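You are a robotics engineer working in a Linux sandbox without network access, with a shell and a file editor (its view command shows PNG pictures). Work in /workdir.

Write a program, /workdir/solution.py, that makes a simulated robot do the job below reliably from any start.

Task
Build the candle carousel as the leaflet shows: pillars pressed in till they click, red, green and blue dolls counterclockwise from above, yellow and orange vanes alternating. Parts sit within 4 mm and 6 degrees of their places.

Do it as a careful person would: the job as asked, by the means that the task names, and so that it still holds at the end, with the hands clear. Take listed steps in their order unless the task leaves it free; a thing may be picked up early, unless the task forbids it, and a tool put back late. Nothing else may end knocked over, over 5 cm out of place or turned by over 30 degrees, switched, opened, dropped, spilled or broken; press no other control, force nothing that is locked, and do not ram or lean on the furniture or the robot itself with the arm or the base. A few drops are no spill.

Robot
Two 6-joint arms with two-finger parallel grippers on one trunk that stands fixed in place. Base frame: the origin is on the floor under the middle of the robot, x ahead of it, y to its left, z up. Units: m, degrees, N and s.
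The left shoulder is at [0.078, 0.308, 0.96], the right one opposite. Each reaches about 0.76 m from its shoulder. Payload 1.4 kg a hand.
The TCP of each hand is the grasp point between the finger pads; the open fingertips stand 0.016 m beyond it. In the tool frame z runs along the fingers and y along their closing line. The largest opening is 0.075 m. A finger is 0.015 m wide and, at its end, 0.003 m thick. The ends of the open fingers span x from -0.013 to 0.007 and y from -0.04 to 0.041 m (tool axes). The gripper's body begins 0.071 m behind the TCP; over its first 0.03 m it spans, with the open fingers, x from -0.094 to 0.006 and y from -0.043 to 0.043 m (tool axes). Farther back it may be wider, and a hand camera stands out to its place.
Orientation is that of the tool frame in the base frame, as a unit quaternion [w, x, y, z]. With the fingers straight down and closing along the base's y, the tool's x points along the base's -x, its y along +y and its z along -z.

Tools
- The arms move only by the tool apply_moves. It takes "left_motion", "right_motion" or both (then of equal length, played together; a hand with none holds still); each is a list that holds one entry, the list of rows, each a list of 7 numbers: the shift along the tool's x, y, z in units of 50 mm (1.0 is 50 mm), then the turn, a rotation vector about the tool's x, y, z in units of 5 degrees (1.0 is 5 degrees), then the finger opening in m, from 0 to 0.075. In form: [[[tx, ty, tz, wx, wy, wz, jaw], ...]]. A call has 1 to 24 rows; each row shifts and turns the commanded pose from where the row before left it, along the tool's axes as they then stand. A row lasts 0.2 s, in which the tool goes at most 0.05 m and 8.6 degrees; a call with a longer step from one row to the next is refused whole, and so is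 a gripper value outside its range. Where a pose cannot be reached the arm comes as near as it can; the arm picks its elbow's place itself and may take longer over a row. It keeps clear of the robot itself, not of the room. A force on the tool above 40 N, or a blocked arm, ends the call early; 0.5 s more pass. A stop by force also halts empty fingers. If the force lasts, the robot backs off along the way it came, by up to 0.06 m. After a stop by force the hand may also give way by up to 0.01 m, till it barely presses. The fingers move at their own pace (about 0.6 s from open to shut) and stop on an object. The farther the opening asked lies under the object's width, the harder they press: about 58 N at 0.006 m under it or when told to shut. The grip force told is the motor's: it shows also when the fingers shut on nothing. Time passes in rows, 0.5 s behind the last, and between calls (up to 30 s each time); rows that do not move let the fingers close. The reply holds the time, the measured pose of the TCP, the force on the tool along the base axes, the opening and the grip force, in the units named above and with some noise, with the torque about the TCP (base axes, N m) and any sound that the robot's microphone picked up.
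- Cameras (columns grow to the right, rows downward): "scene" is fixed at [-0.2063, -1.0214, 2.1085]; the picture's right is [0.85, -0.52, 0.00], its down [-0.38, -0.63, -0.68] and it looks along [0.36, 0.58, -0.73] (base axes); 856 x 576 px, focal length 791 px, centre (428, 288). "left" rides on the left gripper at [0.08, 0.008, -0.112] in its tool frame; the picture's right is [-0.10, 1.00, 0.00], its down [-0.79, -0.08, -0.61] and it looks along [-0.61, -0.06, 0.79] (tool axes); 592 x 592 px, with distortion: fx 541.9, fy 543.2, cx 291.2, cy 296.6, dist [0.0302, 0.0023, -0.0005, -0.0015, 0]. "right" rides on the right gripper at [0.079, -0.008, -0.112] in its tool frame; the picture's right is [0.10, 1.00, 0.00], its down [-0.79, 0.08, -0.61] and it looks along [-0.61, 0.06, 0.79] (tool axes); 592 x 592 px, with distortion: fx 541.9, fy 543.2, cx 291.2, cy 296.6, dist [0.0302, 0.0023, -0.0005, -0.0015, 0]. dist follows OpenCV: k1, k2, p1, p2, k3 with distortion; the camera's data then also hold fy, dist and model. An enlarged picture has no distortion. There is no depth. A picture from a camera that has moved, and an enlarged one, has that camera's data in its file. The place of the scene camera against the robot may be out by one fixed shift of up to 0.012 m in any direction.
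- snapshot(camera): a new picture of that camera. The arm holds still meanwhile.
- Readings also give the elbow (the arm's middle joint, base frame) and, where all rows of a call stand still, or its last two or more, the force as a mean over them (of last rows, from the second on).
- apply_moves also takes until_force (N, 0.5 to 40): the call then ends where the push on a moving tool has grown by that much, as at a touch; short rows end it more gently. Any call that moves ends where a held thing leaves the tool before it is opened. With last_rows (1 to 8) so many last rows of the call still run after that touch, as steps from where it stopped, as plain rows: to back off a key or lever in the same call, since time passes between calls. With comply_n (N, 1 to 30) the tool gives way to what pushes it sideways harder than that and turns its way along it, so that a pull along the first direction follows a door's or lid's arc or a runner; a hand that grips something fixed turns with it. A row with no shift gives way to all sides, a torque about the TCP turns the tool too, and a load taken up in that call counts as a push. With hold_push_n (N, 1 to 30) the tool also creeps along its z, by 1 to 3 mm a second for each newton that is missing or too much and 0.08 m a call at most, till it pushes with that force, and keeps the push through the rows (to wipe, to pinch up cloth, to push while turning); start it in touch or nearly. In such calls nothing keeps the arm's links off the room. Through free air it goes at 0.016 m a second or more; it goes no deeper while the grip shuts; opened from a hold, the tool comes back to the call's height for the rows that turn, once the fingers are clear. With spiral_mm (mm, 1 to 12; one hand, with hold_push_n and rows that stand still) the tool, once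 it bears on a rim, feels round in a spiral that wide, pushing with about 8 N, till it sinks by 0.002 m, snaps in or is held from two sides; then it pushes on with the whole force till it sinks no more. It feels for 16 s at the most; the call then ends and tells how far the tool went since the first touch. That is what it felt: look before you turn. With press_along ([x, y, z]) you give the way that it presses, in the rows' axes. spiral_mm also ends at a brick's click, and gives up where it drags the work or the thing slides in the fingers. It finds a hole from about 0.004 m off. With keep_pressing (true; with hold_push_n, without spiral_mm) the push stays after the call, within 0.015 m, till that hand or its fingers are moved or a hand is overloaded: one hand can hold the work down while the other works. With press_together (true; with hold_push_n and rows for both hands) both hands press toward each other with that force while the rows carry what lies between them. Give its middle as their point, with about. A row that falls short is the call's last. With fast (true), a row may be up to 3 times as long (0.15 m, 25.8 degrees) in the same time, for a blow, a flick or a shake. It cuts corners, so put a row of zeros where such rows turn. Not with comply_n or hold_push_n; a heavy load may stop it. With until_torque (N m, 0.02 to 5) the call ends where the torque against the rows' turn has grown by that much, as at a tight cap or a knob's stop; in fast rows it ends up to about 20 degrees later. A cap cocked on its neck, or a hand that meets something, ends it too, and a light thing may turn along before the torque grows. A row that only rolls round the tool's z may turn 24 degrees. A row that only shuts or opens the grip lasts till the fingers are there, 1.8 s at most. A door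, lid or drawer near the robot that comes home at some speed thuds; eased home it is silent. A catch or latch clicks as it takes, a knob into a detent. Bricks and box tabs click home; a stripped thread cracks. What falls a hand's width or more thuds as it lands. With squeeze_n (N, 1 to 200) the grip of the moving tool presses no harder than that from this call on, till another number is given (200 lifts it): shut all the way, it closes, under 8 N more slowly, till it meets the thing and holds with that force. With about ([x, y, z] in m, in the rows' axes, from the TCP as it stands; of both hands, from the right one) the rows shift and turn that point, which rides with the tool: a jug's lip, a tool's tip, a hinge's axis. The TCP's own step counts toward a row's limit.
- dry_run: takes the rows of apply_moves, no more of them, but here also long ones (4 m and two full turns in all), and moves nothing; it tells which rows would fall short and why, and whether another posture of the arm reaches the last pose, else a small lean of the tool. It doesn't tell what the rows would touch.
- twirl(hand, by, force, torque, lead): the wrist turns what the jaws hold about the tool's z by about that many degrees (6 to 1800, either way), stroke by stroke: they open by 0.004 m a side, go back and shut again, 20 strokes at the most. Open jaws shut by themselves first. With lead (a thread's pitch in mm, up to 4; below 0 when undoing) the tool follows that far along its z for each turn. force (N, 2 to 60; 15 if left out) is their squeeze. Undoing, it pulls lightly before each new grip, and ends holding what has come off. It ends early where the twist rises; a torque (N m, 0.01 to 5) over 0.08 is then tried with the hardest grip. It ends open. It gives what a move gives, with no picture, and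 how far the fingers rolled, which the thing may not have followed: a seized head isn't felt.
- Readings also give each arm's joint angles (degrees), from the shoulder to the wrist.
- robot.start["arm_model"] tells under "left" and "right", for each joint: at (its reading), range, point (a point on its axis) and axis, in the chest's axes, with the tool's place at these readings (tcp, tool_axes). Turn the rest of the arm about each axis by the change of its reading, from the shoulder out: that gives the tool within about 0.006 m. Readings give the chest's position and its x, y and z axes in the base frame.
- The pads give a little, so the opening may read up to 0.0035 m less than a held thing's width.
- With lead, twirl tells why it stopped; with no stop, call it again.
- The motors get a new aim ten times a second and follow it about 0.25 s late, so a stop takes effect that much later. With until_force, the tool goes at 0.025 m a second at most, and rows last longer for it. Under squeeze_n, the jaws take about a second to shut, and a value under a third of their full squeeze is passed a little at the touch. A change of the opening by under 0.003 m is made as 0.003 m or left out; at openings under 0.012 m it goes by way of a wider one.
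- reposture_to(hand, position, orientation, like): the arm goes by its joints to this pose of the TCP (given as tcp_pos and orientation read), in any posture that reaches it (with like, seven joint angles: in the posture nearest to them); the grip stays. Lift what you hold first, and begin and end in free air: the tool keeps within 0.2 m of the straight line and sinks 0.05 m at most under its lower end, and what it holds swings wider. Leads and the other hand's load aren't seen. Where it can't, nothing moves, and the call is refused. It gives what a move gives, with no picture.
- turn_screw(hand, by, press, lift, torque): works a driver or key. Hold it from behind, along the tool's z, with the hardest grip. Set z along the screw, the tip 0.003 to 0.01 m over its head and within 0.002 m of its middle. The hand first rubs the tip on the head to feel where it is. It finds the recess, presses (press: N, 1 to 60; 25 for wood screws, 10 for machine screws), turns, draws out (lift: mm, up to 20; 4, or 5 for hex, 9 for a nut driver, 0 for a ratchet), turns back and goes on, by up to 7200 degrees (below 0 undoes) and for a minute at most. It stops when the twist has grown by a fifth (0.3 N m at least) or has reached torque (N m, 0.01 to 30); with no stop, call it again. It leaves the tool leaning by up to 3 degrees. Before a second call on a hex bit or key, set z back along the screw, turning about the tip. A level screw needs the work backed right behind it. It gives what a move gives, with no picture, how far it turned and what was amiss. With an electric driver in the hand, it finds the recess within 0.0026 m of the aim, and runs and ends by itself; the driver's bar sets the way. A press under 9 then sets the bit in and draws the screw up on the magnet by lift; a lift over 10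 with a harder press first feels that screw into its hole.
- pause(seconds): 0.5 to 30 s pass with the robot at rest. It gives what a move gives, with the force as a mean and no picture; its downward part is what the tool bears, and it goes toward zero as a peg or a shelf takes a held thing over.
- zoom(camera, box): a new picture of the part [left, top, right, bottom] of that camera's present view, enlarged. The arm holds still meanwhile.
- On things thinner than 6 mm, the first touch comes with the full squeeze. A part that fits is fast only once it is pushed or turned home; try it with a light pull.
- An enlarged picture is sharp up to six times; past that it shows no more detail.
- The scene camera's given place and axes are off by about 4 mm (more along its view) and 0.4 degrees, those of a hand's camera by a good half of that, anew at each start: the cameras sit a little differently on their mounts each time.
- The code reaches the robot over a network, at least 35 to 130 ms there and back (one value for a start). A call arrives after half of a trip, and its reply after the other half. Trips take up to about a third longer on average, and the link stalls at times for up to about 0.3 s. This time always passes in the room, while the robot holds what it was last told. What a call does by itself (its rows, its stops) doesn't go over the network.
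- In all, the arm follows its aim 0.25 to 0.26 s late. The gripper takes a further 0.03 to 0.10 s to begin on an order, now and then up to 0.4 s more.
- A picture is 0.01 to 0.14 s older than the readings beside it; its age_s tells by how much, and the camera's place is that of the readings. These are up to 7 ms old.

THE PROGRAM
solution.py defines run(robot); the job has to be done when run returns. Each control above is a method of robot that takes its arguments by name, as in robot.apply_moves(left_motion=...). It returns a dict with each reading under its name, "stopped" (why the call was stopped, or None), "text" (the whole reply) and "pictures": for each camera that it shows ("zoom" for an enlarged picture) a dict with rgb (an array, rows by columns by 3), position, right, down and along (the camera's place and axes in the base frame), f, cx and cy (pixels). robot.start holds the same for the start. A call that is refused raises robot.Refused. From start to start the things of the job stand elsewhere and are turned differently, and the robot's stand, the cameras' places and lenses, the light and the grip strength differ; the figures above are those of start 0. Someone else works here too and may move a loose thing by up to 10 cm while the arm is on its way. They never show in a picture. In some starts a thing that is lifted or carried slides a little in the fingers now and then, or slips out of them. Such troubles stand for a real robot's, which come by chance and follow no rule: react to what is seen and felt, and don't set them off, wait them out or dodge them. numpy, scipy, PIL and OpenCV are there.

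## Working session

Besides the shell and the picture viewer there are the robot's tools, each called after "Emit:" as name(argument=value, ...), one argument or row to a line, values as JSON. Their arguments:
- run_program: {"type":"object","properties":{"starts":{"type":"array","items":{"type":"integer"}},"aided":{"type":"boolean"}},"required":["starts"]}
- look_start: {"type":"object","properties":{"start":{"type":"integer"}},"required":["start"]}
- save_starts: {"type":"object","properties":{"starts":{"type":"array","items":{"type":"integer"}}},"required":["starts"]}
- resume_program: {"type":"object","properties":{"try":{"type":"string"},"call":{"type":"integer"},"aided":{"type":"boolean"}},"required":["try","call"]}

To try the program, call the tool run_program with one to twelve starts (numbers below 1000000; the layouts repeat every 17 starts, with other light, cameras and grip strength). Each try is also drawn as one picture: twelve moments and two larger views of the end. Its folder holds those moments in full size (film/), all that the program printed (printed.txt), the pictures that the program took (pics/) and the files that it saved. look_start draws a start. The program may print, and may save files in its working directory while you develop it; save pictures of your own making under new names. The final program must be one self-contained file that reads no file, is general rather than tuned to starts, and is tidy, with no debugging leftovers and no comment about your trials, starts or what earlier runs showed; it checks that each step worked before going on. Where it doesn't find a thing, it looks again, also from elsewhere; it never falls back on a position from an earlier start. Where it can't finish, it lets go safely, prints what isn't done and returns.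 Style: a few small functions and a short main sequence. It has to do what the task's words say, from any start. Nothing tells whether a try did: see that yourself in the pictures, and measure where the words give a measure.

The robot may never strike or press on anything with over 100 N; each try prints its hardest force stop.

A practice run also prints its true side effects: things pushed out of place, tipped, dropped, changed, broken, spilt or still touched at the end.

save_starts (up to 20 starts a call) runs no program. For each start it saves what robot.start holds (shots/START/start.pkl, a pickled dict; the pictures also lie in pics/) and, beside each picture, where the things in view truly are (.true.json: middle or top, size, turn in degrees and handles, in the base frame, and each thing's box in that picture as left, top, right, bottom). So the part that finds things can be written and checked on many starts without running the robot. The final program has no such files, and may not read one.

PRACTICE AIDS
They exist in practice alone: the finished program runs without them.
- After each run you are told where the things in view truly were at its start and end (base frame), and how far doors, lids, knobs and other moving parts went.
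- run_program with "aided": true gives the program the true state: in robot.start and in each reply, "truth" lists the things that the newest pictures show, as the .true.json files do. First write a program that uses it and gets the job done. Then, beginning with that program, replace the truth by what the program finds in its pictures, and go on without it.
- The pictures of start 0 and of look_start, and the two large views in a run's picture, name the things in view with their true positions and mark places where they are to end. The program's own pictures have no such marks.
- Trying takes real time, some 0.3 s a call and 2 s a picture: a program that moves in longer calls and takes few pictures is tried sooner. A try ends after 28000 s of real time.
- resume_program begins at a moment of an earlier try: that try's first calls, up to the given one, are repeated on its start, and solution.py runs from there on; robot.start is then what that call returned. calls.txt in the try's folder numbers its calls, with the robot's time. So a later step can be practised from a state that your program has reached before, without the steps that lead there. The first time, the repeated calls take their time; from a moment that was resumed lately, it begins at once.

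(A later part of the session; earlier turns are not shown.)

Emit:
run_program(
  starts=[854,859,864,865,866,850,851,853,856,858,860,863],
  aided=false,
)

```text
start 854: the program ran to its end; ended at 1734 s after 1155 calls; force stops 0; side effects: none; picture: runs/030_start854/film.png
truly, at the start (base frame, m): carousel base middle [0.553, 0.04, 0.75], turned -87.0 degrees; doll turntable middle [0.42, 0.426, 0.834], turned -83.0 degrees; red carousel doll middle [0.522, 0.194, 0.773], turned -86.0 degrees; green carousel doll middle [0.526, 0.343, 0.773], turned -86.0 degrees; blue carousel doll middle [0.525, 0.25, 0.773], turned -107.0 degrees; carousel bridge middle [0.624, 0.295, 0.747], turned -62.0 degrees; rotor hub middle [0.568, 0.45, 0.762], turned -65.0 degrees; yellow vane middle [0.417, -0.149, 0.766], turned -2.0 degrees; orange vane middle [0.415, -0.198, 0.766], turned -2.0 degrees; yellow vane middle [0.409, -0.348, 0.766], turned -2.0 degrees; orange vane middle [0.413, -0.248, 0.766], turned -2.0 degrees; yellow vane middle [0.407, -0.398, 0.766], turned -2.0 degrees; orange vane middle [0.411, -0.298, 0.766], turned -2.0 degrees; tea light middle [0.589, -0.154, 0.748], turned -70.0 degrees; tea light middle [0.6, -0.227, 0.748], turned -89.0 degrees; tea light middle [0.658, -0.285, 0.748], turned -100.0 degrees
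truly, at the end (base frame, m): carousel base middle [0.463, 0.028, 0.75], turned -1.0 degrees; doll turntable middle [0.463, 0.028, 0.833], turned 16.0 degrees; red carousel doll middle [0.497, 0.02, 0.801], turned 48.0 degrees; green carousel doll middle [0.454, 0.061, 0.801], turned -89.0 degrees; blue carousel doll middle [0.439, 0.003, 0.801], turned -64.0 degrees; carousel bridge middle [0.463, 0.027, 0.883], turned -1.0 degrees; rotor hub middle [0.463, 0.028, 0.925], turned -57.0 degrees; yellow vane middle [0.433, -0.031, 0.923], turned -117.0 degrees; orange vane middle [0.493, 0.087, 0.923], turned 63.0 degrees; yellow vane middle [0.427, 0.084, 0.923], turned 123.0 degrees; orange vane middle [0.499, -0.028, 0.923], turned -57.0 degrees; yellow vane middle [0.529, 0.031, 0.923], turned 3.0 degrees; orange vane middle [0.397, 0.025, 0.923], turned -177.0 degrees; tea light middle [0.398, -0.034, 0.763], turned -27.0 degrees; tea light middle [0.401, 0.092, 0.763], turned -160.0 degrees; tea light middle [0.525, -0.037, 0.763], turned -4.0 degrees
Trouble with vane 3: the rack came along with the yellow vane.
The carousel is built.

start 859: the program ran to its end; ended at 1609 s after 1053 calls; force stops 0; side effects: none; picture: runs/030_start859/film.png
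truly, at the start (base frame, m): carousel base middle [0.542, 0.038, 0.75], turned -88.0 degrees; doll turntable middle [0.411, 0.418, 0.834], turned -93.0 degrees; red carousel doll middle [0.653, 0.224, 0.773], turned -122.0 degrees; green carousel doll middle [0.602, 0.39, 0.773], turned -108.0 degrees; blue carousel doll middle [0.488, 0.306, 0.773], turned -86.0 degrees; carousel bridge middle [0.584, 0.264, 0.747], turned -90.0 degrees; rotor hub middle [0.654, 0.466, 0.762], turned -81.0 degrees; yellow vane middle [0.425, -0.145, 0.766], turned -3.0 degrees; orange vane middle [0.423, -0.195, 0.766], turned -3.0 degrees; yellow vane middle [0.416, -0.345, 0.766], turned -3.0 degrees; orange vane middle [0.421, -0.245, 0.766], turned -3.0 degrees; yellow vane middle [0.414, -0.395, 0.766], turned -3.0 degrees; orange vane middle [0.419, -0.295, 0.766], turned -3.0 degrees; tea light middle [0.628, -0.171, 0.748], turned -70.0 degrees; tea light middle [0.559, -0.18, 0.748], turned -76.0 degrees; tea light middle [0.619, -0.254, 0.748], turned -69.0 degrees
truly, at the end (base frame, m): carousel base middle [0.476, 0.024, 0.75], turned -1.0 degrees; doll turntable middle [0.476, 0.024, 0.833], turned -20.0 degrees; red carousel doll middle [0.498, -0.002, 0.801], turned -15.0 degrees; green carousel doll middle [0.488, 0.055, 0.801], turned 142.0 degrees; blue carousel doll middle [0.443, 0.018, 0.801], turned -158.0 degrees; carousel bridge middle [0.476, 0.023, 0.883], turned 179.0 degrees; rotor hub middle [0.476, 0.024, 0.925], turned -57.0 degrees; yellow vane middle [0.542, 0.027, 0.923], turned 3.0 degrees; orange vane middle [0.506, 0.083, 0.923], turned 63.0 degrees; yellow vane middle [0.439, 0.079, 0.923], turned 123.0 degrees; orange vane middle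 [0.512, -0.032, 0.923], turned -57.0 degrees; yellow vane middle [0.446, -0.036, 0.923], turned -117.0 degrees; orange vane middle [0.41, 0.02, 0.923], turned -177.0 degrees; tea light middle [0.538, -0.041, 0.763], turned 3.0 degrees; tea light middle [0.54, 0.087, 0.763], turned -19.0 degrees; tea light middle [0.411, -0.04, 0.763], turned -1.0 degrees
The carousel is built.

start 864: the program ran to its end; ended at 2242 s after 1605 calls; force stops 0; side effects: none; picture: runs/030_start864/film.png
truly, at the start (base frame, m): carousel base middle [0.556, 0.046, 0.75], turned -85.0 degrees; doll turntable middle [0.424, 0.404, 0.834], turned -97.0 degrees; green carousel doll middle [0.557, 0.35, 0.773], turned -94.0 degrees; blue carousel doll middle [0.513, 0.22, 0.773], turned -60.0 degrees; carousel bridge middle [0.64, 0.302, 0.747], turned -99.0 degrees; rotor hub middle [0.577, 0.477, 0.762], turned -70.0 degrees; yellow vane middle [0.43, -0.116, 0.766], turned -2.0 degrees; orange vane middle [0.428, -0.166, 0.766], turned -2.0 degrees; yellow vane middle [0.422, -0.316, 0.766], turned -2.0 degrees; orange vane middle [0.426, -0.216, 0.766], turned -2.0 degrees; yellow vane middle [0.42, -0.366, 0.766], turned -2.0 degrees; orange vane middle [0.424, -0.266, 0.766], turned -2.0 degrees; tea light middle [0.573, -0.145, 0.748], turned -67.0 degrees; tea light middle [0.655, -0.14, 0.748], turned -82.0 degrees; tea light middle [0.601, -0.259, 0.748], turned -128.0 degrees; tea light middle [0.531, -0.308, 0.748], turned -78.0 degrees
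truly, at the end (base frame, m): carousel base middle [0.483, 0.04, 0.75], turned -5.0 degrees; doll turntable middle [0.483, 0.04, 0.833], turned -20.0 degrees; red carousel doll middle [0.449, 0.034, 0.801], turned -146.0 degrees; green carousel doll middle [0.505, 0.013, 0.801], turned 26.0 degrees; blue carousel doll middle [0.495, 0.072, 0.801], turned 133.0 degrees; carousel bridge middle [0.483, 0.04, 0.883], turned 175.0 degrees; rotor hub middle [0.483, 0.039, 0.925], turned -69.0 degrees; yellow vane middle [0.548, 0.029, 0.923], turned -9.0 degrees; orange vane middle [0.524, 0.091, 0.923], turned 51.0 degrees; yellow vane middle [0.458, 0.101, 0.923], turned 111.0 degrees; orange vane middle [0.507, -0.023, 0.923], turned -69.0 degrees; yellow vane middle [0.441, -0.012, 0.923], turned -129.0 degrees; orange vane middle [0.417, 0.05, 0.923], turned 171.0 degrees; tea light middle [0.425, 0.109, 0.763], turned 14.0 degrees; tea light middle [0.54, -0.03, 0.763], turned -2.0 degrees; tea light middle [0.413, -0.018, 0.763], turned -77.0 degrees
Trouble with the bridge: the bridge did not go in.
Trouble with the bridge: the bridge did not go in.
Trouble with vane 5: the rack came along with the yellow vane.
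Trouble with vane 5: the rack came along with the yellow vane.
Trouble with vane 6: the fingers do not get round the orange vane.
The carousel is built.

start 865: the program ran to its end; ended at 1762 s after 1158 calls; force stops 0; side effects: none; picture: runs/030_start865/film.png
truly, at the start (base frame, m): carousel base middle [0.533, 0.045, 0.75], turned -94.0 degrees; doll turntable middle [0.424, 0.382, 0.834], turned -95.0 degrees; green carousel doll middle [0.53, 0.344, 0.773], turned -74.0 degrees; blue carousel doll middle [0.535, 0.29, 0.773], turned -69.0 degrees; carousel bridge middle [0.618, 0.279, 0.747], turned -93.0 degrees; rotor hub middle [0.614, 0.436, 0.762], turned -113.0 degrees; yellow vane middle [0.438, -0.154, 0.766], turned 2.0 degrees; orange vane middle [0.44, -0.204, 0.766], turned 2.0 degrees; yellow vane middle [0.445, -0.354, 0.766], turned 2.0 degrees; orange vane middle [0.441, -0.254, 0.766], turned 2.0 degrees; yellow vane middle [0.446, -0.404, 0.766], turned 2.0 degrees; orange vane middle [0.443, -0.304, 0.766], turned 2.0 degrees; tea light middle [0.631, -0.186, 0.748], turned -93.0 degrees; tea light middle [0.627, -0.246, 0.748], turned -114.0 degrees; tea light middle [0.619, -0.313, 0.748], turned -107.0 degrees; tea light middle [0.683, -0.355, 0.748], turned -99.0 degrees
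truly, at the end (base frame, m): carousel base middle [0.47, 0.026, 0.75], turned -176.0 degrees; doll turntable middle [0.47, 0.026, 0.833], turned -24.0 degrees; red carousel doll middle [0.436, 0.023, 0.801], turned -151.0 degrees; green carousel doll middle [0.491, -0.002, 0.801], turned 53.0 degrees; blue carousel doll middle [0.485, 0.057, 0.801], turned -158.0 degrees; carousel bridge middle [0.47, 0.025, 0.883], turned -176.0 degrees; rotor hub middle [0.47, 0.026, 0.925], turned -121.0 degrees; yellow vane middle [0.537, 0.025, 0.923], turned -1.0 degrees; orange vane middle [0.504, 0.083, 0.923], turned 59.0 degrees; yellow vane middle [0.438, 0.084, 0.923], turned 119.0 degrees; orange vane middle [0.503, -0.032, 0.923], turned -61.0 degrees; yellow vane middle [0.436, -0.031, 0.923], turned -121.0 degrees; orange vane middle [0.404, 0.026, 0.923], turned 179.0 degrees; tea light middle [0.538, -0.033, 0.763], turned -51.0 degrees; tea light middle [0.411, -0.042, 0.763], turned -53.0 degrees; tea light middle [0.402, 0.084, 0.763], turned 176.0 degrees
Trouble with the base: the base is not where it should be.
The carousel is built.

start 866: the program ran to its end; ended at 1786 s after 1171 calls; force stops 0; side effects: none; picture: runs/030_start866/film.png
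truly, at the start (base frame, m): carousel base middle [0.531, 0.046, 0.75], turned -92.0 degrees; doll turntable middle [0.423, 0.423, 0.834], turned -101.0 degrees; red carousel doll middle [0.619, 0.231, 0.773], turned -93.0 degrees; green carousel doll middle [0.566, 0.253, 0.773], turned -81.0 degrees; blue carousel doll middle [0.499, 0.296, 0.773], turned -68.0 degrees; carousel bridge middle [0.693, 0.291, 0.747], turned -98.0 degrees; rotor hub middle [0.581, 0.427, 0.762], turned -89.0 degrees; yellow vane middle [0.435, -0.137, 0.766], turned -5.0 degrees; orange vane middle [0.43, -0.187, 0.766], turned -5.0 degrees; yellow vane middle [0.416, -0.336, 0.766], turned -5.0 degrees; orange vane middle [0.426, -0.237, 0.766], turned -5.0 degrees; yellow vane middle [0.412, -0.386, 0.766], turned -5.0 degrees; orange vane middle [0.421, -0.287, 0.766], turned -5.0 degrees; tea light middle [0.574, -0.157, 0.748], turned -101.0 degrees; tea light middle [0.639, -0.12, 0.748], turned -87.0 degrees; tea light middle [0.565, -0.262, 0.748], turned -83.0 degrees
truly, at the end (base frame, m): carousel base middle [0.474, 0.025, 0.75], turned -180.0 degrees; doll turntable middle [0.474, 0.025, 0.833], turned 14.0 degrees; red carousel doll middle [0.45, 0.001, 0.801], turned -10.0 degrees; green carousel doll middle [0.507, 0.016, 0.801], turned 36.0 degrees; blue carousel doll middle [0.466, 0.058, 0.801], turned -167.0 degrees; carousel bridge middle [0.475, 0.026, 0.883], turned -180.0 degrees; rotor hub middle [0.474, 0.025, 0.925], turned -62.0 degrees; yellow vane middle [0.541, 0.023, 0.923], turned -2.0 degrees; orange vane middle [0.509, 0.082, 0.923], turned 58.0 degrees; yellow vane middle [0.442, 0.083, 0.923], turned 118.0 degrees; orange vane middle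 [0.506, -0.033, 0.923], turned -62.0 degrees; yellow vane middle [0.44, -0.032, 0.923], turned -122.0 degrees; orange vane middle [0.408, 0.027, 0.923], turned 178.0 degrees; tea light middle [0.41, -0.038, 0.763], turned -30.0 degrees; tea light middle [0.537, -0.038, 0.763], turned -23.0 degrees; tea light middle [0.537, 0.089, 0.763], turned -61.0 degrees
The carousel is built.

start 850: the program ran to its end; ended at 1652 s after 1057 calls; force stops 0; side effects: none; picture: runs/030_start850/film.png
truly, at the start (base frame, m): carousel base middle [0.562, 0.048, 0.75], turned -90.0 degrees; doll turntable middle [0.415, 0.415, 0.834], turned -104.0 degrees; red carousel doll middle [0.542, 0.214, 0.773], turned -90.0 degrees; green carousel doll middle [0.533, 0.33, 0.773], turned -68.0 degrees; blue carousel doll middle [0.498, 0.236, 0.773], turned -82.0 degrees; carousel bridge middle [0.639, 0.271, 0.747], turned -74.0 degrees; rotor hub middle [0.571, 0.438, 0.762], turned -102.0 degrees; yellow vane middle [0.424, -0.166, 0.766], turned 6.0 degrees; orange vane middle [0.429, -0.216, 0.766], turned 6.0 degrees; yellow vane middle [0.445, -0.365, 0.766], turned 6.0 degrees; orange vane middle [0.435, -0.266, 0.766], turned 6.0 degrees; yellow vane middle [0.451, -0.415, 0.766], turned 6.0 degrees; orange vane middle [0.44, -0.315, 0.766], turned 6.0 degrees; tea light middle [0.641, -0.133, 0.748], turned -90.0 degrees; tea light middle [0.549, -0.149, 0.748], turned -71.0 degrees; tea light middle [0.542, -0.267, 0.748], turned -124.0 degrees
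truly, at the end (base frame, m): carousel base middle [0.479, 0.029, 0.75], turned -1.0 degrees; doll turntable middle [0.479, 0.029, 0.833], turned -20.0 degrees; red carousel doll middle [0.446, 0.024, 0.801], turned -127.0 degrees; green carousel doll middle [0.501, 0.003, 0.801], turned 62.0 degrees; blue carousel doll middle [0.491, 0.061, 0.801], turned 111.0 degrees; carousel bridge middle [0.479, 0.029, 0.883], turned -1.0 degrees; rotor hub middle [0.479, 0.029, 0.925], turned -59.0 degrees; yellow vane middle [0.444, 0.086, 0.923], turned 121.0 degrees; orange vane middle [0.513, -0.028, 0.923], turned -59.0 degrees; yellow vane middle [0.447, -0.029, 0.923], turned -119.0 degrees; orange vane middle [0.413, 0.027, 0.923], turned -179.0 degrees; yellow vane middle [0.545, 0.031, 0.923], turned 1.0 degrees; orange vane middle [0.511, 0.088, 0.923], turned 61.0 degrees; tea light middle [0.542, -0.036, 0.763], turned -14.0 degrees; tea light middle [0.543, 0.092, 0.763], turned -134.0 degrees; tea light middle [0.414, -0.033, 0.763], turned -20.0 degrees
The carousel is built.

start 851: the program ran to its end; ended at 1546 s after 995 calls; force stops 0; side effects: none; picture: runs/030_start851/film.png
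truly, at the start (base frame, m): carousel base middle [0.545, 0.051, 0.75], turned -91.0 degrees; doll turntable middle [0.4, 0.423, 0.834], turned -81.0 degrees; red carousel doll middle [0.638, 0.234, 0.773], turned -112.0 degrees; green carousel doll middle [0.505, 0.323, 0.773], turned -110.0 degrees; blue carousel doll middle [0.499, 0.227, 0.773], turned -74.0 degrees; carousel bridge middle [0.57, 0.286, 0.747], turned -84.0 degrees; rotor hub middle [0.545, 0.449, 0.762], turned -129.0 degrees; yellow vane middle [0.421, -0.143, 0.766], turned 3.0 degrees; orange vane middle [0.424, -0.193, 0.766], turned 3.0 degrees; yellow vane middle [0.433, -0.343, 0.766], turned 3.0 degrees; orange vane middle [0.427, -0.243, 0.766], turned 3.0 degrees; yellow vane middle [0.436, -0.393, 0.766], turned 3.0 degrees; orange vane middle [0.43, -0.293, 0.766], turned 3.0 degrees; tea light middle [0.614, -0.109, 0.748], turned -77.0 degrees; tea light middle [0.507, -0.117, 0.748], turned -93.0 degrees; tea light middle [0.552, -0.243, 0.748], turned -89.0 degrees
truly, at the end (base frame, m): carousel base middle [0.479, 0.048, 0.75], turned -175.0 degrees; doll turntable middle [0.479, 0.048, 0.833], turned 13.0 degrees; red carousel doll middle [0.511, 0.038, 0.801], turned 51.0 degrees; green carousel doll middle [0.471, 0.082, 0.801], turned -118.0 degrees; blue carousel doll middle [0.454, 0.025, 0.801], turned -45.0 degrees; carousel bridge middle [0.479, 0.048, 0.883], turned 5.0 degrees; rotor hub middle [0.479, 0.048, 0.925], turned -120.0 degrees; yellow vane middle [0.545, 0.048, 0.923], turned 0.0 degrees; orange vane middle [0.512, 0.105, 0.923], turned 60.0 degrees; yellow vane middle [0.446, 0.106, 0.923], turned 120.0 degrees; orange vane middle [0.511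, -0.01, 0.923], turned -60.0 degrees; yellow vane middle [0.445, -0.009, 0.923], turned -120.0 degrees; orange vane middle [0.412, 0.049, 0.923], turned 180.0 degrees; tea light middle [0.547, -0.011, 0.763], turned -22.0 degrees; tea light middle [0.536, 0.117, 0.763], turned -176.0 degrees; tea light middle [0.42, -0.02, 0.763], turned -17.0 degrees
The carousel is built.

start 853: the program ran to its end; ended at 1568 s after 993 calls; force stops 0; side effects: none; picture: runs/030_start853/film.png
truly, at the start (base frame, m): carousel base middle [0.549, 0.037, 0.75], turned -91.0 degrees; doll turntable middle [0.386, 0.371, 0.834], turned -73.0 degrees; red carousel doll middle [0.578, 0.243, 0.773], turned -115.0 degrees; green carousel doll middle [0.558, 0.356, 0.773], turned -87.0 degrees; blue carousel doll middle [0.529, 0.254, 0.773], turned -86.0 degrees; carousel bridge middle [0.656, 0.288, 0.747], turned -93.0 degrees; rotor hub middle [0.568, 0.456, 0.762], turned -89.0 degrees; yellow vane middle [0.436, -0.163, 0.766], turned -2.0 degrees; orange vane middle [0.435, -0.213, 0.766], turned -2.0 degrees; yellow vane middle [0.43, -0.363, 0.766], turned -2.0 degrees; orange vane middle [0.433, -0.263, 0.766], turned -2.0 degrees; yellow vane middle [0.429, -0.413, 0.766], turned -2.0 degrees; orange vane middle [0.432, -0.313, 0.766], turned -2.0 degrees; tea light middle [0.574, -0.142, 0.748], turned -80.0 degrees; tea light middle [0.644, -0.204, 0.748], turned -110.0 degrees; tea light middle [0.537, -0.253, 0.748], turned -59.0 degrees
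truly, at the end (base frame, m): carousel base middle [0.467, 0.03, 0.75], turned -176.0 degrees; doll turntable middle [0.467, 0.03, 0.833], turned 16.0 degrees; red carousel doll middle [0.458, 0.063, 0.801], turned -121.0 degrees; green carousel doll middle [0.444, 0.006, 0.801], turned 28.0 degrees; blue carousel doll middle [0.5, 0.022, 0.801], turned 106.0 degrees; carousel bridge middle [0.467, 0.03, 0.883], turned -176.0 degrees; rotor hub middle [0.467, 0.03, 0.925], turned -59.0 degrees; yellow vane middle [0.534, 0.031, 0.923], turned 1.0 degrees; orange vane middle [0.499, 0.089, 0.923], turned 61.0 degrees; yellow vane middle [0.432, 0.087, 0.923], turned 121.0 degrees; orange vane middle [0.501, -0.027, 0.923], turned -59.0 degrees; yellow vane middle [0.435, -0.028, 0.923], turned -119.0 degrees; orange vane middle [0.401, 0.028, 0.923], turned -179.0 degrees; tea light middle [0.399, 0.089, 0.763], turned 23.0 degrees; tea light middle [0.535, -0.029, 0.763], turned -33.0 degrees; tea light middle [0.526, 0.098, 0.763], turned 14.0 degrees
The carousel is built.

start 856: the program ran to its end; ended at 1627 s after 948 calls; force stops 0; side effects: none; picture: runs/030_start856/film.png
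truly, at the start (base frame, m): carousel base middle [0.542, 0.04, 0.75], turned -91.0 degrees; doll turntable middle [0.397, 0.404, 0.834], turned -72.0 degrees; green carousel doll middle [0.523, 0.391, 0.773], turned -102.0 degrees; blue carousel doll middle [0.518, 0.259, 0.773], turned -99.0 degrees; carousel bridge middle [0.568, 0.264, 0.747], turned -90.0 degrees; rotor hub middle [0.672, 0.453, 0.762], turned -70.0 degrees; yellow vane middle [0.415, -0.168, 0.766], turned 4.0 degrees; orange vane middle [0.418, -0.218, 0.766], turned 3.0 degrees; yellow vane middle [0.427, -0.368, 0.766], turned 3.0 degrees; orange vane middle [0.421, -0.268, 0.766], turned 3.0 degrees; yellow vane middle [0.43, -0.417, 0.766], turned 3.0 degrees; orange vane middle [0.424, -0.318, 0.766], turned 3.0 degrees; tea light middle [0.619, -0.151, 0.748], turned -78.0 degrees; tea light middle [0.534, -0.148, 0.748], turned -103.0 degrees; tea light middle [0.635, -0.284, 0.748], turned -81.0 degrees; tea light middle [0.552, -0.349, 0.748], turned -78.0 degrees
truly, at the end (base frame, m): carousel base middle [0.471, 0.026, 0.75], turned -3.0 degrees; doll turntable middle [0.471, 0.026, 0.833], turned 141.0 degrees; red carousel doll middle [0.449, -0.001, 0.801], turned -22.0 degrees; green carousel doll middle [0.505, 0.021, 0.801], turned 149.0 degrees; blue carousel doll middle [0.459, 0.058, 0.801], turned -74.0 degrees; carousel bridge middle [0.471, 0.026, 0.883], turned -3.0 degrees; rotor hub middle [0.471, 0.015, 0.935], turned 60.0 degrees; yellow vane middle [0.537, 0.02, 0.934], turned 4.0 degrees; orange vane middle [0.419, -0.219, 0.766], turned 3.0 degrees; yellow vane middle [0.442, -0.036, 0.905], turned -120.0 degrees; orange vane middle [0.508, -0.032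, 0.906], turned -52.0 degrees; orange vane middle [0.501, 0.069, 0.961], turned 61.0 degrees; tea light middle [0.531, -0.041, 0.763], turned -17.0 degrees; tea light middle [0.537, 0.086, 0.763], turned -144.0 degrees; tea light middle [0.404, -0.035, 0.763], turned -14.0 degrees; tea light middle [0.41, 0.093, 0.763], turned -29.0 degrees
Trouble with the base: the base is not where it should be.
Trouble with vane 4: a pose is out of reach.
Trouble with vane 4: the hub is not where it should be.
Trouble with vane 4: not found: base.
Trouble with vane 4: the hub is not where it should be.
Trouble with vane 4: not found: base.
Trouble with vane 4: not found: base.
Trouble with vane 4: not found: base.
Trouble with vane 4: not found: base.
Not done: vane 4, vane 5, vane 6, the last check.

start 858: the program ran to its end; ended at 383 s after 217 calls; force stops 0; side effects: none; picture: runs/030_start858/film.png
truly, at the start (base frame, m): carousel base middle [0.541, 0.043, 0.75], turned -84.0 degrees; doll turntable middle [0.417, 0.428, 0.834], turned -96.0 degrees; red carousel doll middle [0.51, 0.202, 0.773], turned -97.0 degrees; green carousel doll middle [0.503, 0.334, 0.773], turned -124.0 degrees; blue carousel doll middle [0.569, 0.314, 0.773], turned -89.0 degrees; carousel bridge middle [0.661, 0.302, 0.747], turned -122.0 degrees; rotor hub middle [0.635, 0.45, 0.762], turned -67.0 degrees; yellow vane middle [0.46, -0.176, 0.766], turned -3.0 degrees; orange vane middle [0.457, -0.226, 0.766], turned -3.0 degrees; yellow vane middle [0.448, -0.376, 0.766], turned -3.0 degrees; orange vane middle [0.454, -0.276, 0.766], turned -3.0 degrees; yellow vane middle [0.445, -0.426, 0.766], turned -3.0 degrees; orange vane middle [0.451,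 -0.326, 0.766], turned -3.0 degrees; tea light middle [0.565, -0.13, 0.748], turned -84.0 degrees; tea light middle [0.627, -0.219, 0.748], turned -115.0 degrees; tea light middle [0.547, -0.272, 0.748], turned -99.0 degrees
truly, at the end (base frame, m): carousel base middle [0.462, 0.01, 0.75], turned -24.0 degrees; doll turntable middle [0.417, 0.428, 0.834], turned -96.0 degrees; red carousel doll middle [0.51, 0.202, 0.773], turned -97.0 degrees; green carousel doll middle [0.503, 0.334, 0.773], turned -124.0 degrees; blue carousel doll middle [0.569, 0.314, 0.773], turned -89.0 degrees; carousel bridge middle [0.661, 0.302, 0.747], turned -122.0 degrees; rotor hub middle [0.635, 0.45, 0.762], turned -67.0 degrees; yellow vane middle [0.46, -0.176, 0.766], turned -3.0 degrees; orange vane middle [0.457, -0.226, 0.766], turned -3.0 degrees; yellow vane middle [0.448, -0.376, 0.766], turned -3.0 degrees; orange vane middle [0.454, -0.276, 0.766], turned -3.0 degrees; yellow vane middle [0.445, -0.426, 0.766], turned -3.0 degrees; orange vane middle [0.451, -0.326, 0.766], turned -3.0 degrees; tea light middle [0.565, -0.13, 0.748], turned -84.0 degrees; tea light middle [0.627, -0.219, 0.748], turned -115.0 degrees; tea light middle [0.547, -0.272, 0.748], turned -99.0 degrees
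Trouble with the base: the fingers do not get round the base.
Trouble with the base: the fingers do not get round the base.
Trouble with the base: the fingers do not get round the base.
Trouble with the base: the fingers do not get round the base.
Trouble with the base: the fingers do not get round the base.
Trouble with the base: the fingers do not get round the base.
Trouble with the base: the fingers do not get round the base.
Trouble with the base: the fingers do not get round the base.
Not done: the base, the turntable, doll 1, doll 2, doll 3, the near pillar, the far pillar, tea light 1, tea light 2, tea light 3, tea light 4, the bridge, the hub, vane 1, vane 2, vane 3, vane 4, vane 5, vane 6, the last check.

start 860: the program ran to its end; ended at 1786 s after 1259 calls; force stops 0; side effects: none; picture: runs/030_start860/film.png
truly, at the start (base frame, m): carousel base middle [0.57, 0.03, 0.75], turned -90.0 degrees; doll turntable middle [0.419, 0.36, 0.834], turned -100.0 degrees; red carousel doll middle [0.49, 0.2, 0.773], turned -81.0 degrees; green carousel doll middle [0.521, 0.332, 0.773], turned -88.0 degrees; blue carousel doll middle [0.527, 0.278, 0.773], turned -59.0 degrees; carousel bridge middle [0.589, 0.301, 0.747], turned -81.0 degrees; rotor hub middle [0.651, 0.452, 0.762], turned -79.0 degrees; yellow vane middle [0.425, -0.129, 0.766], turned 0.0 degrees; orange vane middle [0.425, -0.179, 0.766], turned 0.0 degrees; yellow vane middle [0.424, -0.329, 0.766], turned 0.0 degrees; orange vane middle [0.425, -0.229, 0.766], turned 0.0 degrees; yellow vane middle [0.424, -0.379, 0.766], turned 0.0 degrees; orange vane middle [0.424, -0.279, 0.766], turned 0.0 degrees; tea light middle [0.61, -0.13, 0.748], turned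 -117.0 degrees; tea light middle [0.653, -0.199, 0.748], turned -72.0 degrees; tea light middle [0.615, -0.276, 0.748], turned -120.0 degrees
truly, at the end (base frame, m): carousel base middle [0.494, 0.017, 0.75], turned -3.0 degrees; doll turntable middle [0.494, 0.017, 0.833], turned -18.0 degrees; red carousel doll middle [0.46, 0.01, 0.801], turned -92.0 degrees; green carousel doll middle [0.517, -0.009, 0.801], turned 33.0 degrees; blue carousel doll middle [0.505, 0.05, 0.801], turned -143.0 degrees; carousel bridge middle [0.494, 0.017, 0.883], turned -3.0 degrees; rotor hub middle [0.493, 0.017, 0.925], turned -60.0 degrees; yellow vane middle [0.46, -0.041, 0.923], turned -120.0 degrees; orange vane middle [0.526, 0.074, 0.923], turned 60.0 degrees; yellow vane middle [0.46, 0.074, 0.923], turned 120.0 degrees; orange vane middle [0.527, -0.041, 0.923], turned -60.0 degrees; yellow vane middle [0.56, 0.017, 0.923], turned 0.0 degrees; orange vane middle [0.427, 0.016, 0.923], turned -180.0 degrees; tea light middle [0.426, -0.043, 0.763], turned -73.0 degrees; tea light middle [0.554, -0.051, 0.763], turned 13.0 degrees; tea light middle [0.433, 0.084, 0.763], turned -23.0 degrees
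Trouble with vane 3: the rack came along with the yellow vane.
The carousel is built.

start 863: the program ran to its end; ended at 1777 s after 1227 calls; force stops 0; side effects: none; picture: runs/030_start863/film.png
truly, at the start (base frame, m): carousel base middle [0.522, 0.037, 0.75], turned -92.0 degrees; doll turntable middle [0.406, 0.416, 0.834], turned -77.0 degrees; red carousel doll middle [0.507, 0.221, 0.773], turned -84.0 degrees; green carousel doll middle [0.526, 0.342, 0.773], turned -90.0 degrees; blue carousel doll middle [0.525, 0.27, 0.773], turned -88.0 degrees; carousel bridge middle [0.615, 0.285, 0.747], turned -57.0 degrees; rotor hub middle [0.574, 0.489, 0.762], turned -86.0 degrees; yellow vane middle [0.419, -0.173, 0.766], turned 7.0 degrees; orange vane middle [0.425, -0.223, 0.766], turned 7.0 degrees; yellow vane middle [0.444, -0.372, 0.766], turned 7.0 degrees; orange vane middle [0.431, -0.273, 0.766], turned 7.0 degrees; yellow vane middle [0.45, -0.421, 0.766], turned 7.0 degrees; orange vane middle [0.437, -0.322, 0.766], turned 7.0 degrees; tea light middle [0.512, -0.126, 0.748], turned -94.0 degrees; tea light middle [0.517, -0.2, 0.748], turned -58.0 degrees; tea light middle [0.611, -0.177, 0.748], turned -128.0 degrees
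truly, at the end (base frame, m): carousel base middle [0.482, 0.035, 0.75], turned -176.0 degrees; doll turntable middle [0.482, 0.036, 0.833], turned 16.0 degrees; red carousel doll middle [0.458, 0.011, 0.801], turned -36.0 degrees; green carousel doll middle [0.515, 0.027, 0.801], turned 102.0 degrees; blue carousel doll middle [0.472, 0.069, 0.801], turned 146.0 degrees; carousel bridge middle [0.482, 0.035, 0.883], turned 4.0 degrees; rotor hub middle [0.482, 0.036, 0.925], turned -62.0 degrees; yellow vane middle [0.548, 0.033, 0.923], turned -2.0 degrees; orange vane middle [0.513, -0.023, 0.923], turned -62.0 degrees; yellow vane middle [0.45, 0.094, 0.923], turned 118.0 degrees; orange vane middle [0.415, 0.037, 0.923], turned 178.0 degrees; yellow vane middle [0.447, -0.021, 0.923], turned -122.0 degrees; orange vane middle [0.516, 0.092, 0.923], turned 58.0 degrees; tea light middle [0.54, 0.103, 0.763], turned -130.0 degrees; tea light middle [0.423, -0.033, 0.763], turned 51.0 degrees; tea light middle [0.414, 0.094, 0.763], turned -120.0 degrees
Trouble with vane 1: the rack came along with the yellow vane.
The carousel is built.
```

View /workdir/runs/030_start856/film.png

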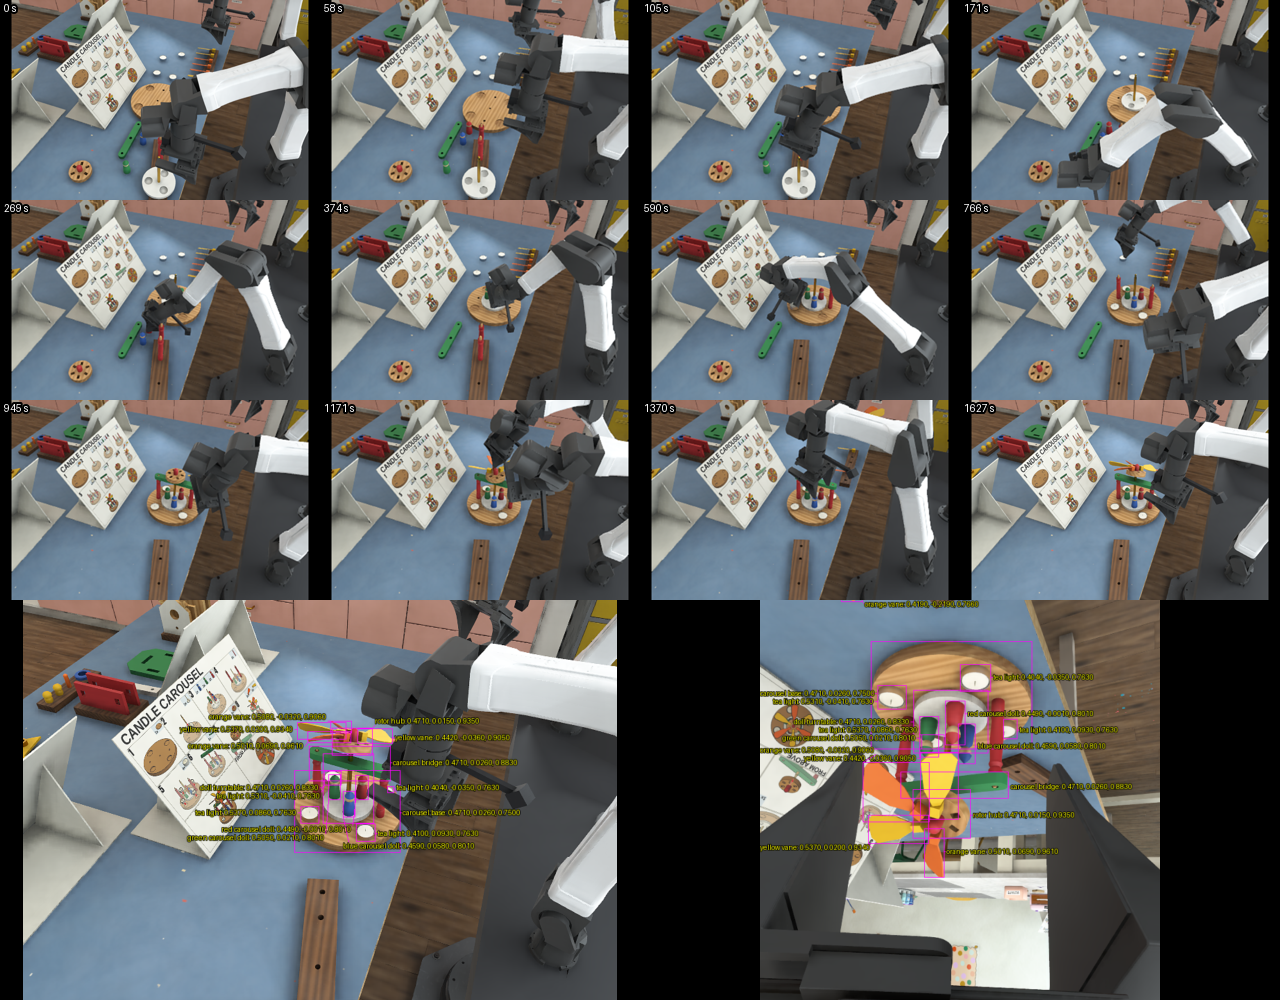

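```bash
cd /workdir/runs; ls 030_start856 030_start856/film; ls 030_start856/pics | wc -l; ls 030_start856/pics | tail -5; wc -l 030_start856/calls.txt; cut -c1-140 030_start858/calls.txt | head -90
```

```text
030_start856:
calls.txt
film
film.png
pics
printed.txt
solution.py

030_start856/film:
00_0s.png
01_58s.png
02_105s.png
03_171s.png
04_269s.png
05_374s.png
06_590s.png
07_766s.png
08_945s.png
09_1171s.png
10_1370s.png
11_1627s.png
918
994_left.png
996_left.json
996_left.png
998_left.json
998_left.png
948 030_start856/calls.txt
1 2.0 s apply_moves
2 4.4 s apply_moves
3 8.0 s apply_moves
4 8.0 s snapshot
5 13.4 s apply_moves
6 13.4 s snapshot
7 18.8 s apply_moves
8 18.8 s snapshot
9 23.9 s apply_moves
10 23.9 s snapshot
11 27.3 s apply_moves
12 27.4 s snapshot
13 31.0 s apply_moves
14 31.0 s snapshot
15 37.3 s apply_moves
16 37.3 s snapshot
17 40.4 s apply_moves
18 40.4 s snapshot
19 42.9 s apply_moves
20 42.9 s snapshot
21 45.2 s apply_moves
22 45.2 s snapshot
23 47.6 s apply_moves
24 49.4 s apply_moves
25 49.5 s snapshot
26 51.3 s apply_moves
27 56.6 s apply_moves
28 59.3 s apply_moves
29 60.8 s apply_moves
30 63.8 s apply_moves
31 63.8 s snapshot
32 69.9 s apply_moves
33 71.6 s apply_moves
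34 75.1 s apply_moves
35 75.2 s snapshot
36 78.2 s apply_moves
37 78.3 s snapshot
38 80.7 s apply_moves
39 80.8 s snapshot
40 83.4 s apply_moves
41 83.4 s snapshot
42 85.9 s apply_moves
43 87.6 s apply_moves
44 87.7 s snapshot
45 90.1 s apply_moves
46 92.1 s apply_moves
47 92.1 s snapshot
48 94.4 s apply_moves
49 96.3 s apply_moves
50 96.4 s snapshot
51 98.6 s apply_moves
52 100.8 s apply_moves
53 100.8 s snapshot
54 104.3 s apply_moves
55 108.5 s apply_moves
56 110.2 s apply_moves
57 114.5 s apply_moves
58 114.5 s snapshot
59 117.4 s apply_moves
60 117.4 s snapshot
61 119.6 s apply_moves
62 119.7 s snapshot
63 122.1 s apply_moves
64 122.2 s snapshot
65 124.6 s apply_moves
66 126.6 s apply_moves
67 126.6 s snapshot
68 128.9 s apply_moves
69 130.8 s apply_moves
70 130.9 s snapshot
71 132.9 s apply_moves
72 135.1 s apply_moves
73 135.1 s snapshot
74 137.8 s apply_moves
75 139.9 s apply_moves
76 140.0 s snapshot
77 143.4 s apply_moves
78 147.6 s apply_moves
79 149.3 s apply_moves
80 153.8 s apply_moves
81 153.8 s snapshot
82 156.7 s apply_moves
83 156.7 s snapshot
84 159.0 s apply_moves
85 159.0 s snapshot
86 161.5 s apply_moves
87 161.5 s snapshot
88 163.8 s apply_moves
89 165.7 s apply_moves
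90 165.8 s snapshot
```

```bash
cd /workdir/runs/030_start856; ls pics | grep png | sort -n | tail -90 | tr '\n' ' '; echo; sed -n 840,948p calls.txt | tr '\n' ';'; cat pics/998_left.json
```

```text
789_right.png 792_right.png 793_zoom.png 795_right.png 796_zoom.png 798_right.png 799_zoom.png 801_right.png 802_zoom.png 804_right.png 805_zoom.png 807_right.png 808_zoom.png 810_right.png 811_zoom.png 813_right.png 814_zoom.png 817_right.png 818_zoom.png 820_right.png 821_zoom.png 823_right.png 824_zoom.png 826_right.png 827_zoom.png 829_right.png 830_zoom.png 832_right.png 833_zoom.png 841_left.png 843_left.png 845_left.png 847_left.png 850_left.png 853_left.png 860_left.png 864_right.png 866_right.png 868_right.png 870_right.png 873_right.png 876_right.png 880_right.png 883_right.png 884_zoom.png 888_left.png 890_left.png 892_left.png 895_left.png 897_left.png 899_left.png 909_left.png 911_left.png 913_left.png 915_right.png 917_right.png 919_right.png 921_right.png 923_right.png 925_right.png 927_right.png 932_right.png 935_right.png 936_zoom.png 938_right.png 939_zoom.png 942_left.png 944_left.png 946_left.png 948_left.png 950_left.png 952_left.png 956_left.png 958_left.png 960_left.png 962_left.png 964_left.png 967_left.png 974_left.png 976_left.png 978_left.png 980_left.png 982_left.png 984_left.png 988_left.png 990_left.png 992_left.png 994_left.png 996_left.png 998_left.png 
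840 1382.9 s apply_moves;841 1384.7 s apply_moves;842 1390.2 s apply_moves;843 1394.0 s apply_moves;844 1395.7 s apply_moves;845 1398.5 s apply_moves;846 1402.5 s apply_moves;847 1404.3 s apply_moves;848 1407.3 s apply_moves;849 1407.5 s snapshot;850 1412.1 s apply_moves;851 1412.2 s snapshot;852 1415.4 s apply_moves;853 1415.5 s snapshot;854 1419.1 s apply_moves;855 1419.2 s snapshot;856 1422.9 s apply_moves;857 1423.0 s snapshot;858 1426.2 s apply_moves;859 1426.3 s snapshot;860 1431.1 s apply_moves;861 1431.2 s snapshot;862 1434.3 s apply_moves;863 1434.4 s snapshot;864 1436.9 s apply_moves;865 1437.0 s snapshot;866 1439.7 s apply_moves;867 1439.8 s snapshot;868 1442.1 s apply_moves;869 1444.5 s apply_moves;870 1446.6 s apply_moves;871 1446.7 s snapshot;872 1451.6 s apply_moves;873 1455.5 s apply_moves;874 1455.6 s snapshot;875 1456.2 s zoom;876 1459.7 s apply_moves;877 1459.8 s snapshot;878 1460.5 s zoom;879 1467.3 s apply_moves;880 1470.9 s apply_moves;881 1471.0 s snapshot;882 1475.4 s apply_moves;883 1475.5 s snapshot;884 1478.8 s apply_moves;885 1478.9 s snapshot;886 1482.2 s apply_moves;887 1482.3 s snapshot;888 1486.9 s apply_moves;889 1487.0 s snapshot;890 1490.4 s apply_moves;891 1490.5 s snapshot;892 1494.9 s apply_moves;893 1496.7 s apply_moves;894 1499.7 s apply_moves;895 1499.8 s snapshot;896 1504.2 s apply_moves;897 1504.3 s snapshot;898 1507.5 s apply_moves;899 1507.6 s snapshot;900 1511.1 s apply_moves;901 1511.3 s snapshot;902 1515.5 s apply_moves;903 1515.7 s snapshot;904 1519.0 s apply_moves;905 1519.1 s snapshot;906 1522.0 s apply_moves;907 1527.8 s apply_moves;908 1531.6 s apply_moves;909 1533.8 s apply_moves;910 1539.6 s apply_moves;911 1542.2 s apply_moves;912 1542.3 s snapshot;913 1546.9 s apply_moves;914 1547.0 s snapshot;915 1550.1 s apply_moves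;916 1550.2 s snapshot;917 1553.8 s apply_moves;918 1553.9 s snapshot;919 1558.5 s apply_moves;920 1558.6 s snapshot;921 1562.1 s apply_moves;922 1562.2 s snapshot;923 1566.8 s apply_moves;924 1568.5 s apply_moves;925 1571.5 s apply_moves;926 1571.6 s snapshot;927 1576.0 s apply_moves;928 1576.1 s snapshot;929 1579.2 s apply_moves;930 1579.3 s snapshot;931 1582.6 s apply_moves;932 1582.7 s snapshot;933 1587.7 s apply_moves;934 1587.8 s snapshot;935 1591.1 s apply_moves;936 1591.2 s snapshot;937 1597.8 s apply_moves;938 1601.4 s apply_moves;939 1603.6 s apply_moves;940 1605.5 s apply_moves;941 1609.4 s apply_moves;942 1611.6 s apply_moves;943 1613.6 s apply_moves;944 1617.2 s apply_moves;945 1618.8 s apply_moves;946 1621.6 s apply_moves;947 1625.5 s apply_moves;948 1627.3 s apply_moves;{"position": [0.1886, 0.278, 1.1113], "right": [0.3236, 0.9462, -0.0024], "down": [0.708, -0.2404, 0.664], "along": [0.6278, -0.2167, -0.7477], "f": 541.9, "cx": 291.2, "cy": 296.6, "fy": 543.2, "dist": [0.0302, 0.0023, -0.0005, -0.0015, 0], "model": "radial", "age_s": 0.108}
```

```bash
cd /workdir/dev; cat > sheet.py <<'E'
import sys,glob,cv2,numpy as np,os
run,a,b,nc,sz=sys.argv[1],*map(int,sys.argv[2:6]);kind=sys.argv[6] if len(sys.argv)>6 else ''
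fs=sorted((f for f in glob.glob('/workdir/runs/%s/pics/*%s.png'%(run,kind)) if a<=int(os.path.basename(f).split('_')[0])<=b),key=lambda f:int(os.path.basename(f).split('_')[0]))
ims=[]
for f in fs:
    im=cv2.resize(cv2.imread(f),(sz,sz),interpolation=cv2.INTER_AREA);cv2.putText(im,os.path.basename(f)[:-4],(4,18),0,.6,(0,255,255),2);ims.append(im)
ims+=[ims[0]*0]*(-len(ims)%nc)
os.makedirs('/tmp/v',exist_ok=True);cv2.imwrite('/tmp/v/a.png',np.vstack([np.hstack(ims[i:i+nc]) for i in range(0,len(ims),nc)]))
E
python3 sheet.py 030_start856 810 899 6 280; cd ../runs/030_start856; sed -n 765,840p calls.txt | tr '\n' ';'
```

```text
765 1240.6 s snapshot;766 1241.1 s zoom;767 1244.0 s apply_moves;768 1244.1 s snapshot;769 1244.6 s zoom;770 1246.9 s apply_moves;771 1247.0 s snapshot;772 1247.5 s zoom;773 1251.8 s apply_moves;774 1251.9 s snapshot;775 1252.5 s zoom;776 1257.2 s apply_moves;777 1259.0 s apply_moves;778 1260.7 s apply_moves;779 1266.4 s apply_moves;780 1267.4 s apply_moves;781 1269.3 s apply_moves;782 1273.2 s apply_moves;783 1273.3 s snapshot;784 1276.4 s apply_moves;785 1276.5 s snapshot;786 1279.0 s apply_moves;787 1279.1 s snapshot;788 1281.6 s apply_moves;789 1281.7 s snapshot;790 1284.6 s apply_moves;791 1286.6 s apply_moves;792 1286.7 s snapshot;793 1289.6 s apply_moves;794 1291.8 s apply_moves;795 1292.0 s snapshot;796 1294.3 s apply_moves;797 1298.0 s apply_moves;798 1299.8 s apply_moves;799 1301.4 s apply_moves;800 1304.3 s apply_moves;801 1304.4 s snapshot;802 1308.9 s apply_moves;803 1310.6 s apply_moves;804 1314.4 s apply_moves;805 1314.5 s snapshot;806 1317.4 s apply_moves;807 1317.5 s snapshot;808 1320.0 s apply_moves;809 1320.1 s snapshot;810 1322.8 s apply_moves;811 1322.9 s snapshot;812 1325.5 s apply_moves;813 1327.3 s apply_moves;814 1327.5 s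 snapshot;815 1330.1 s apply_moves;816 1332.3 s apply_moves;817 1332.5 s snapshot;818 1334.9 s apply_moves;819 1337.3 s apply_moves;820 1339.6 s apply_moves;821 1339.7 s snapshot;822 1343.0 s apply_moves;823 1346.2 s apply_moves;824 1346.3 s snapshot;825 1347.0 s zoom;826 1353.6 s apply_moves;827 1354.5 s apply_moves;828 1358.1 s apply_moves;829 1358.2 s snapshot;830 1362.6 s apply_moves;831 1362.7 s snapshot;832 1366.1 s apply_moves;833 1366.3 s snapshot;834 1369.8 s apply_moves;835 1369.9 s snapshot;836 1374.7 s apply_moves;837 1374.8 s snapshot;838 1378.2 s apply_moves;839 1378.3 s snapshot;840 1382.9 s apply_moves;
```

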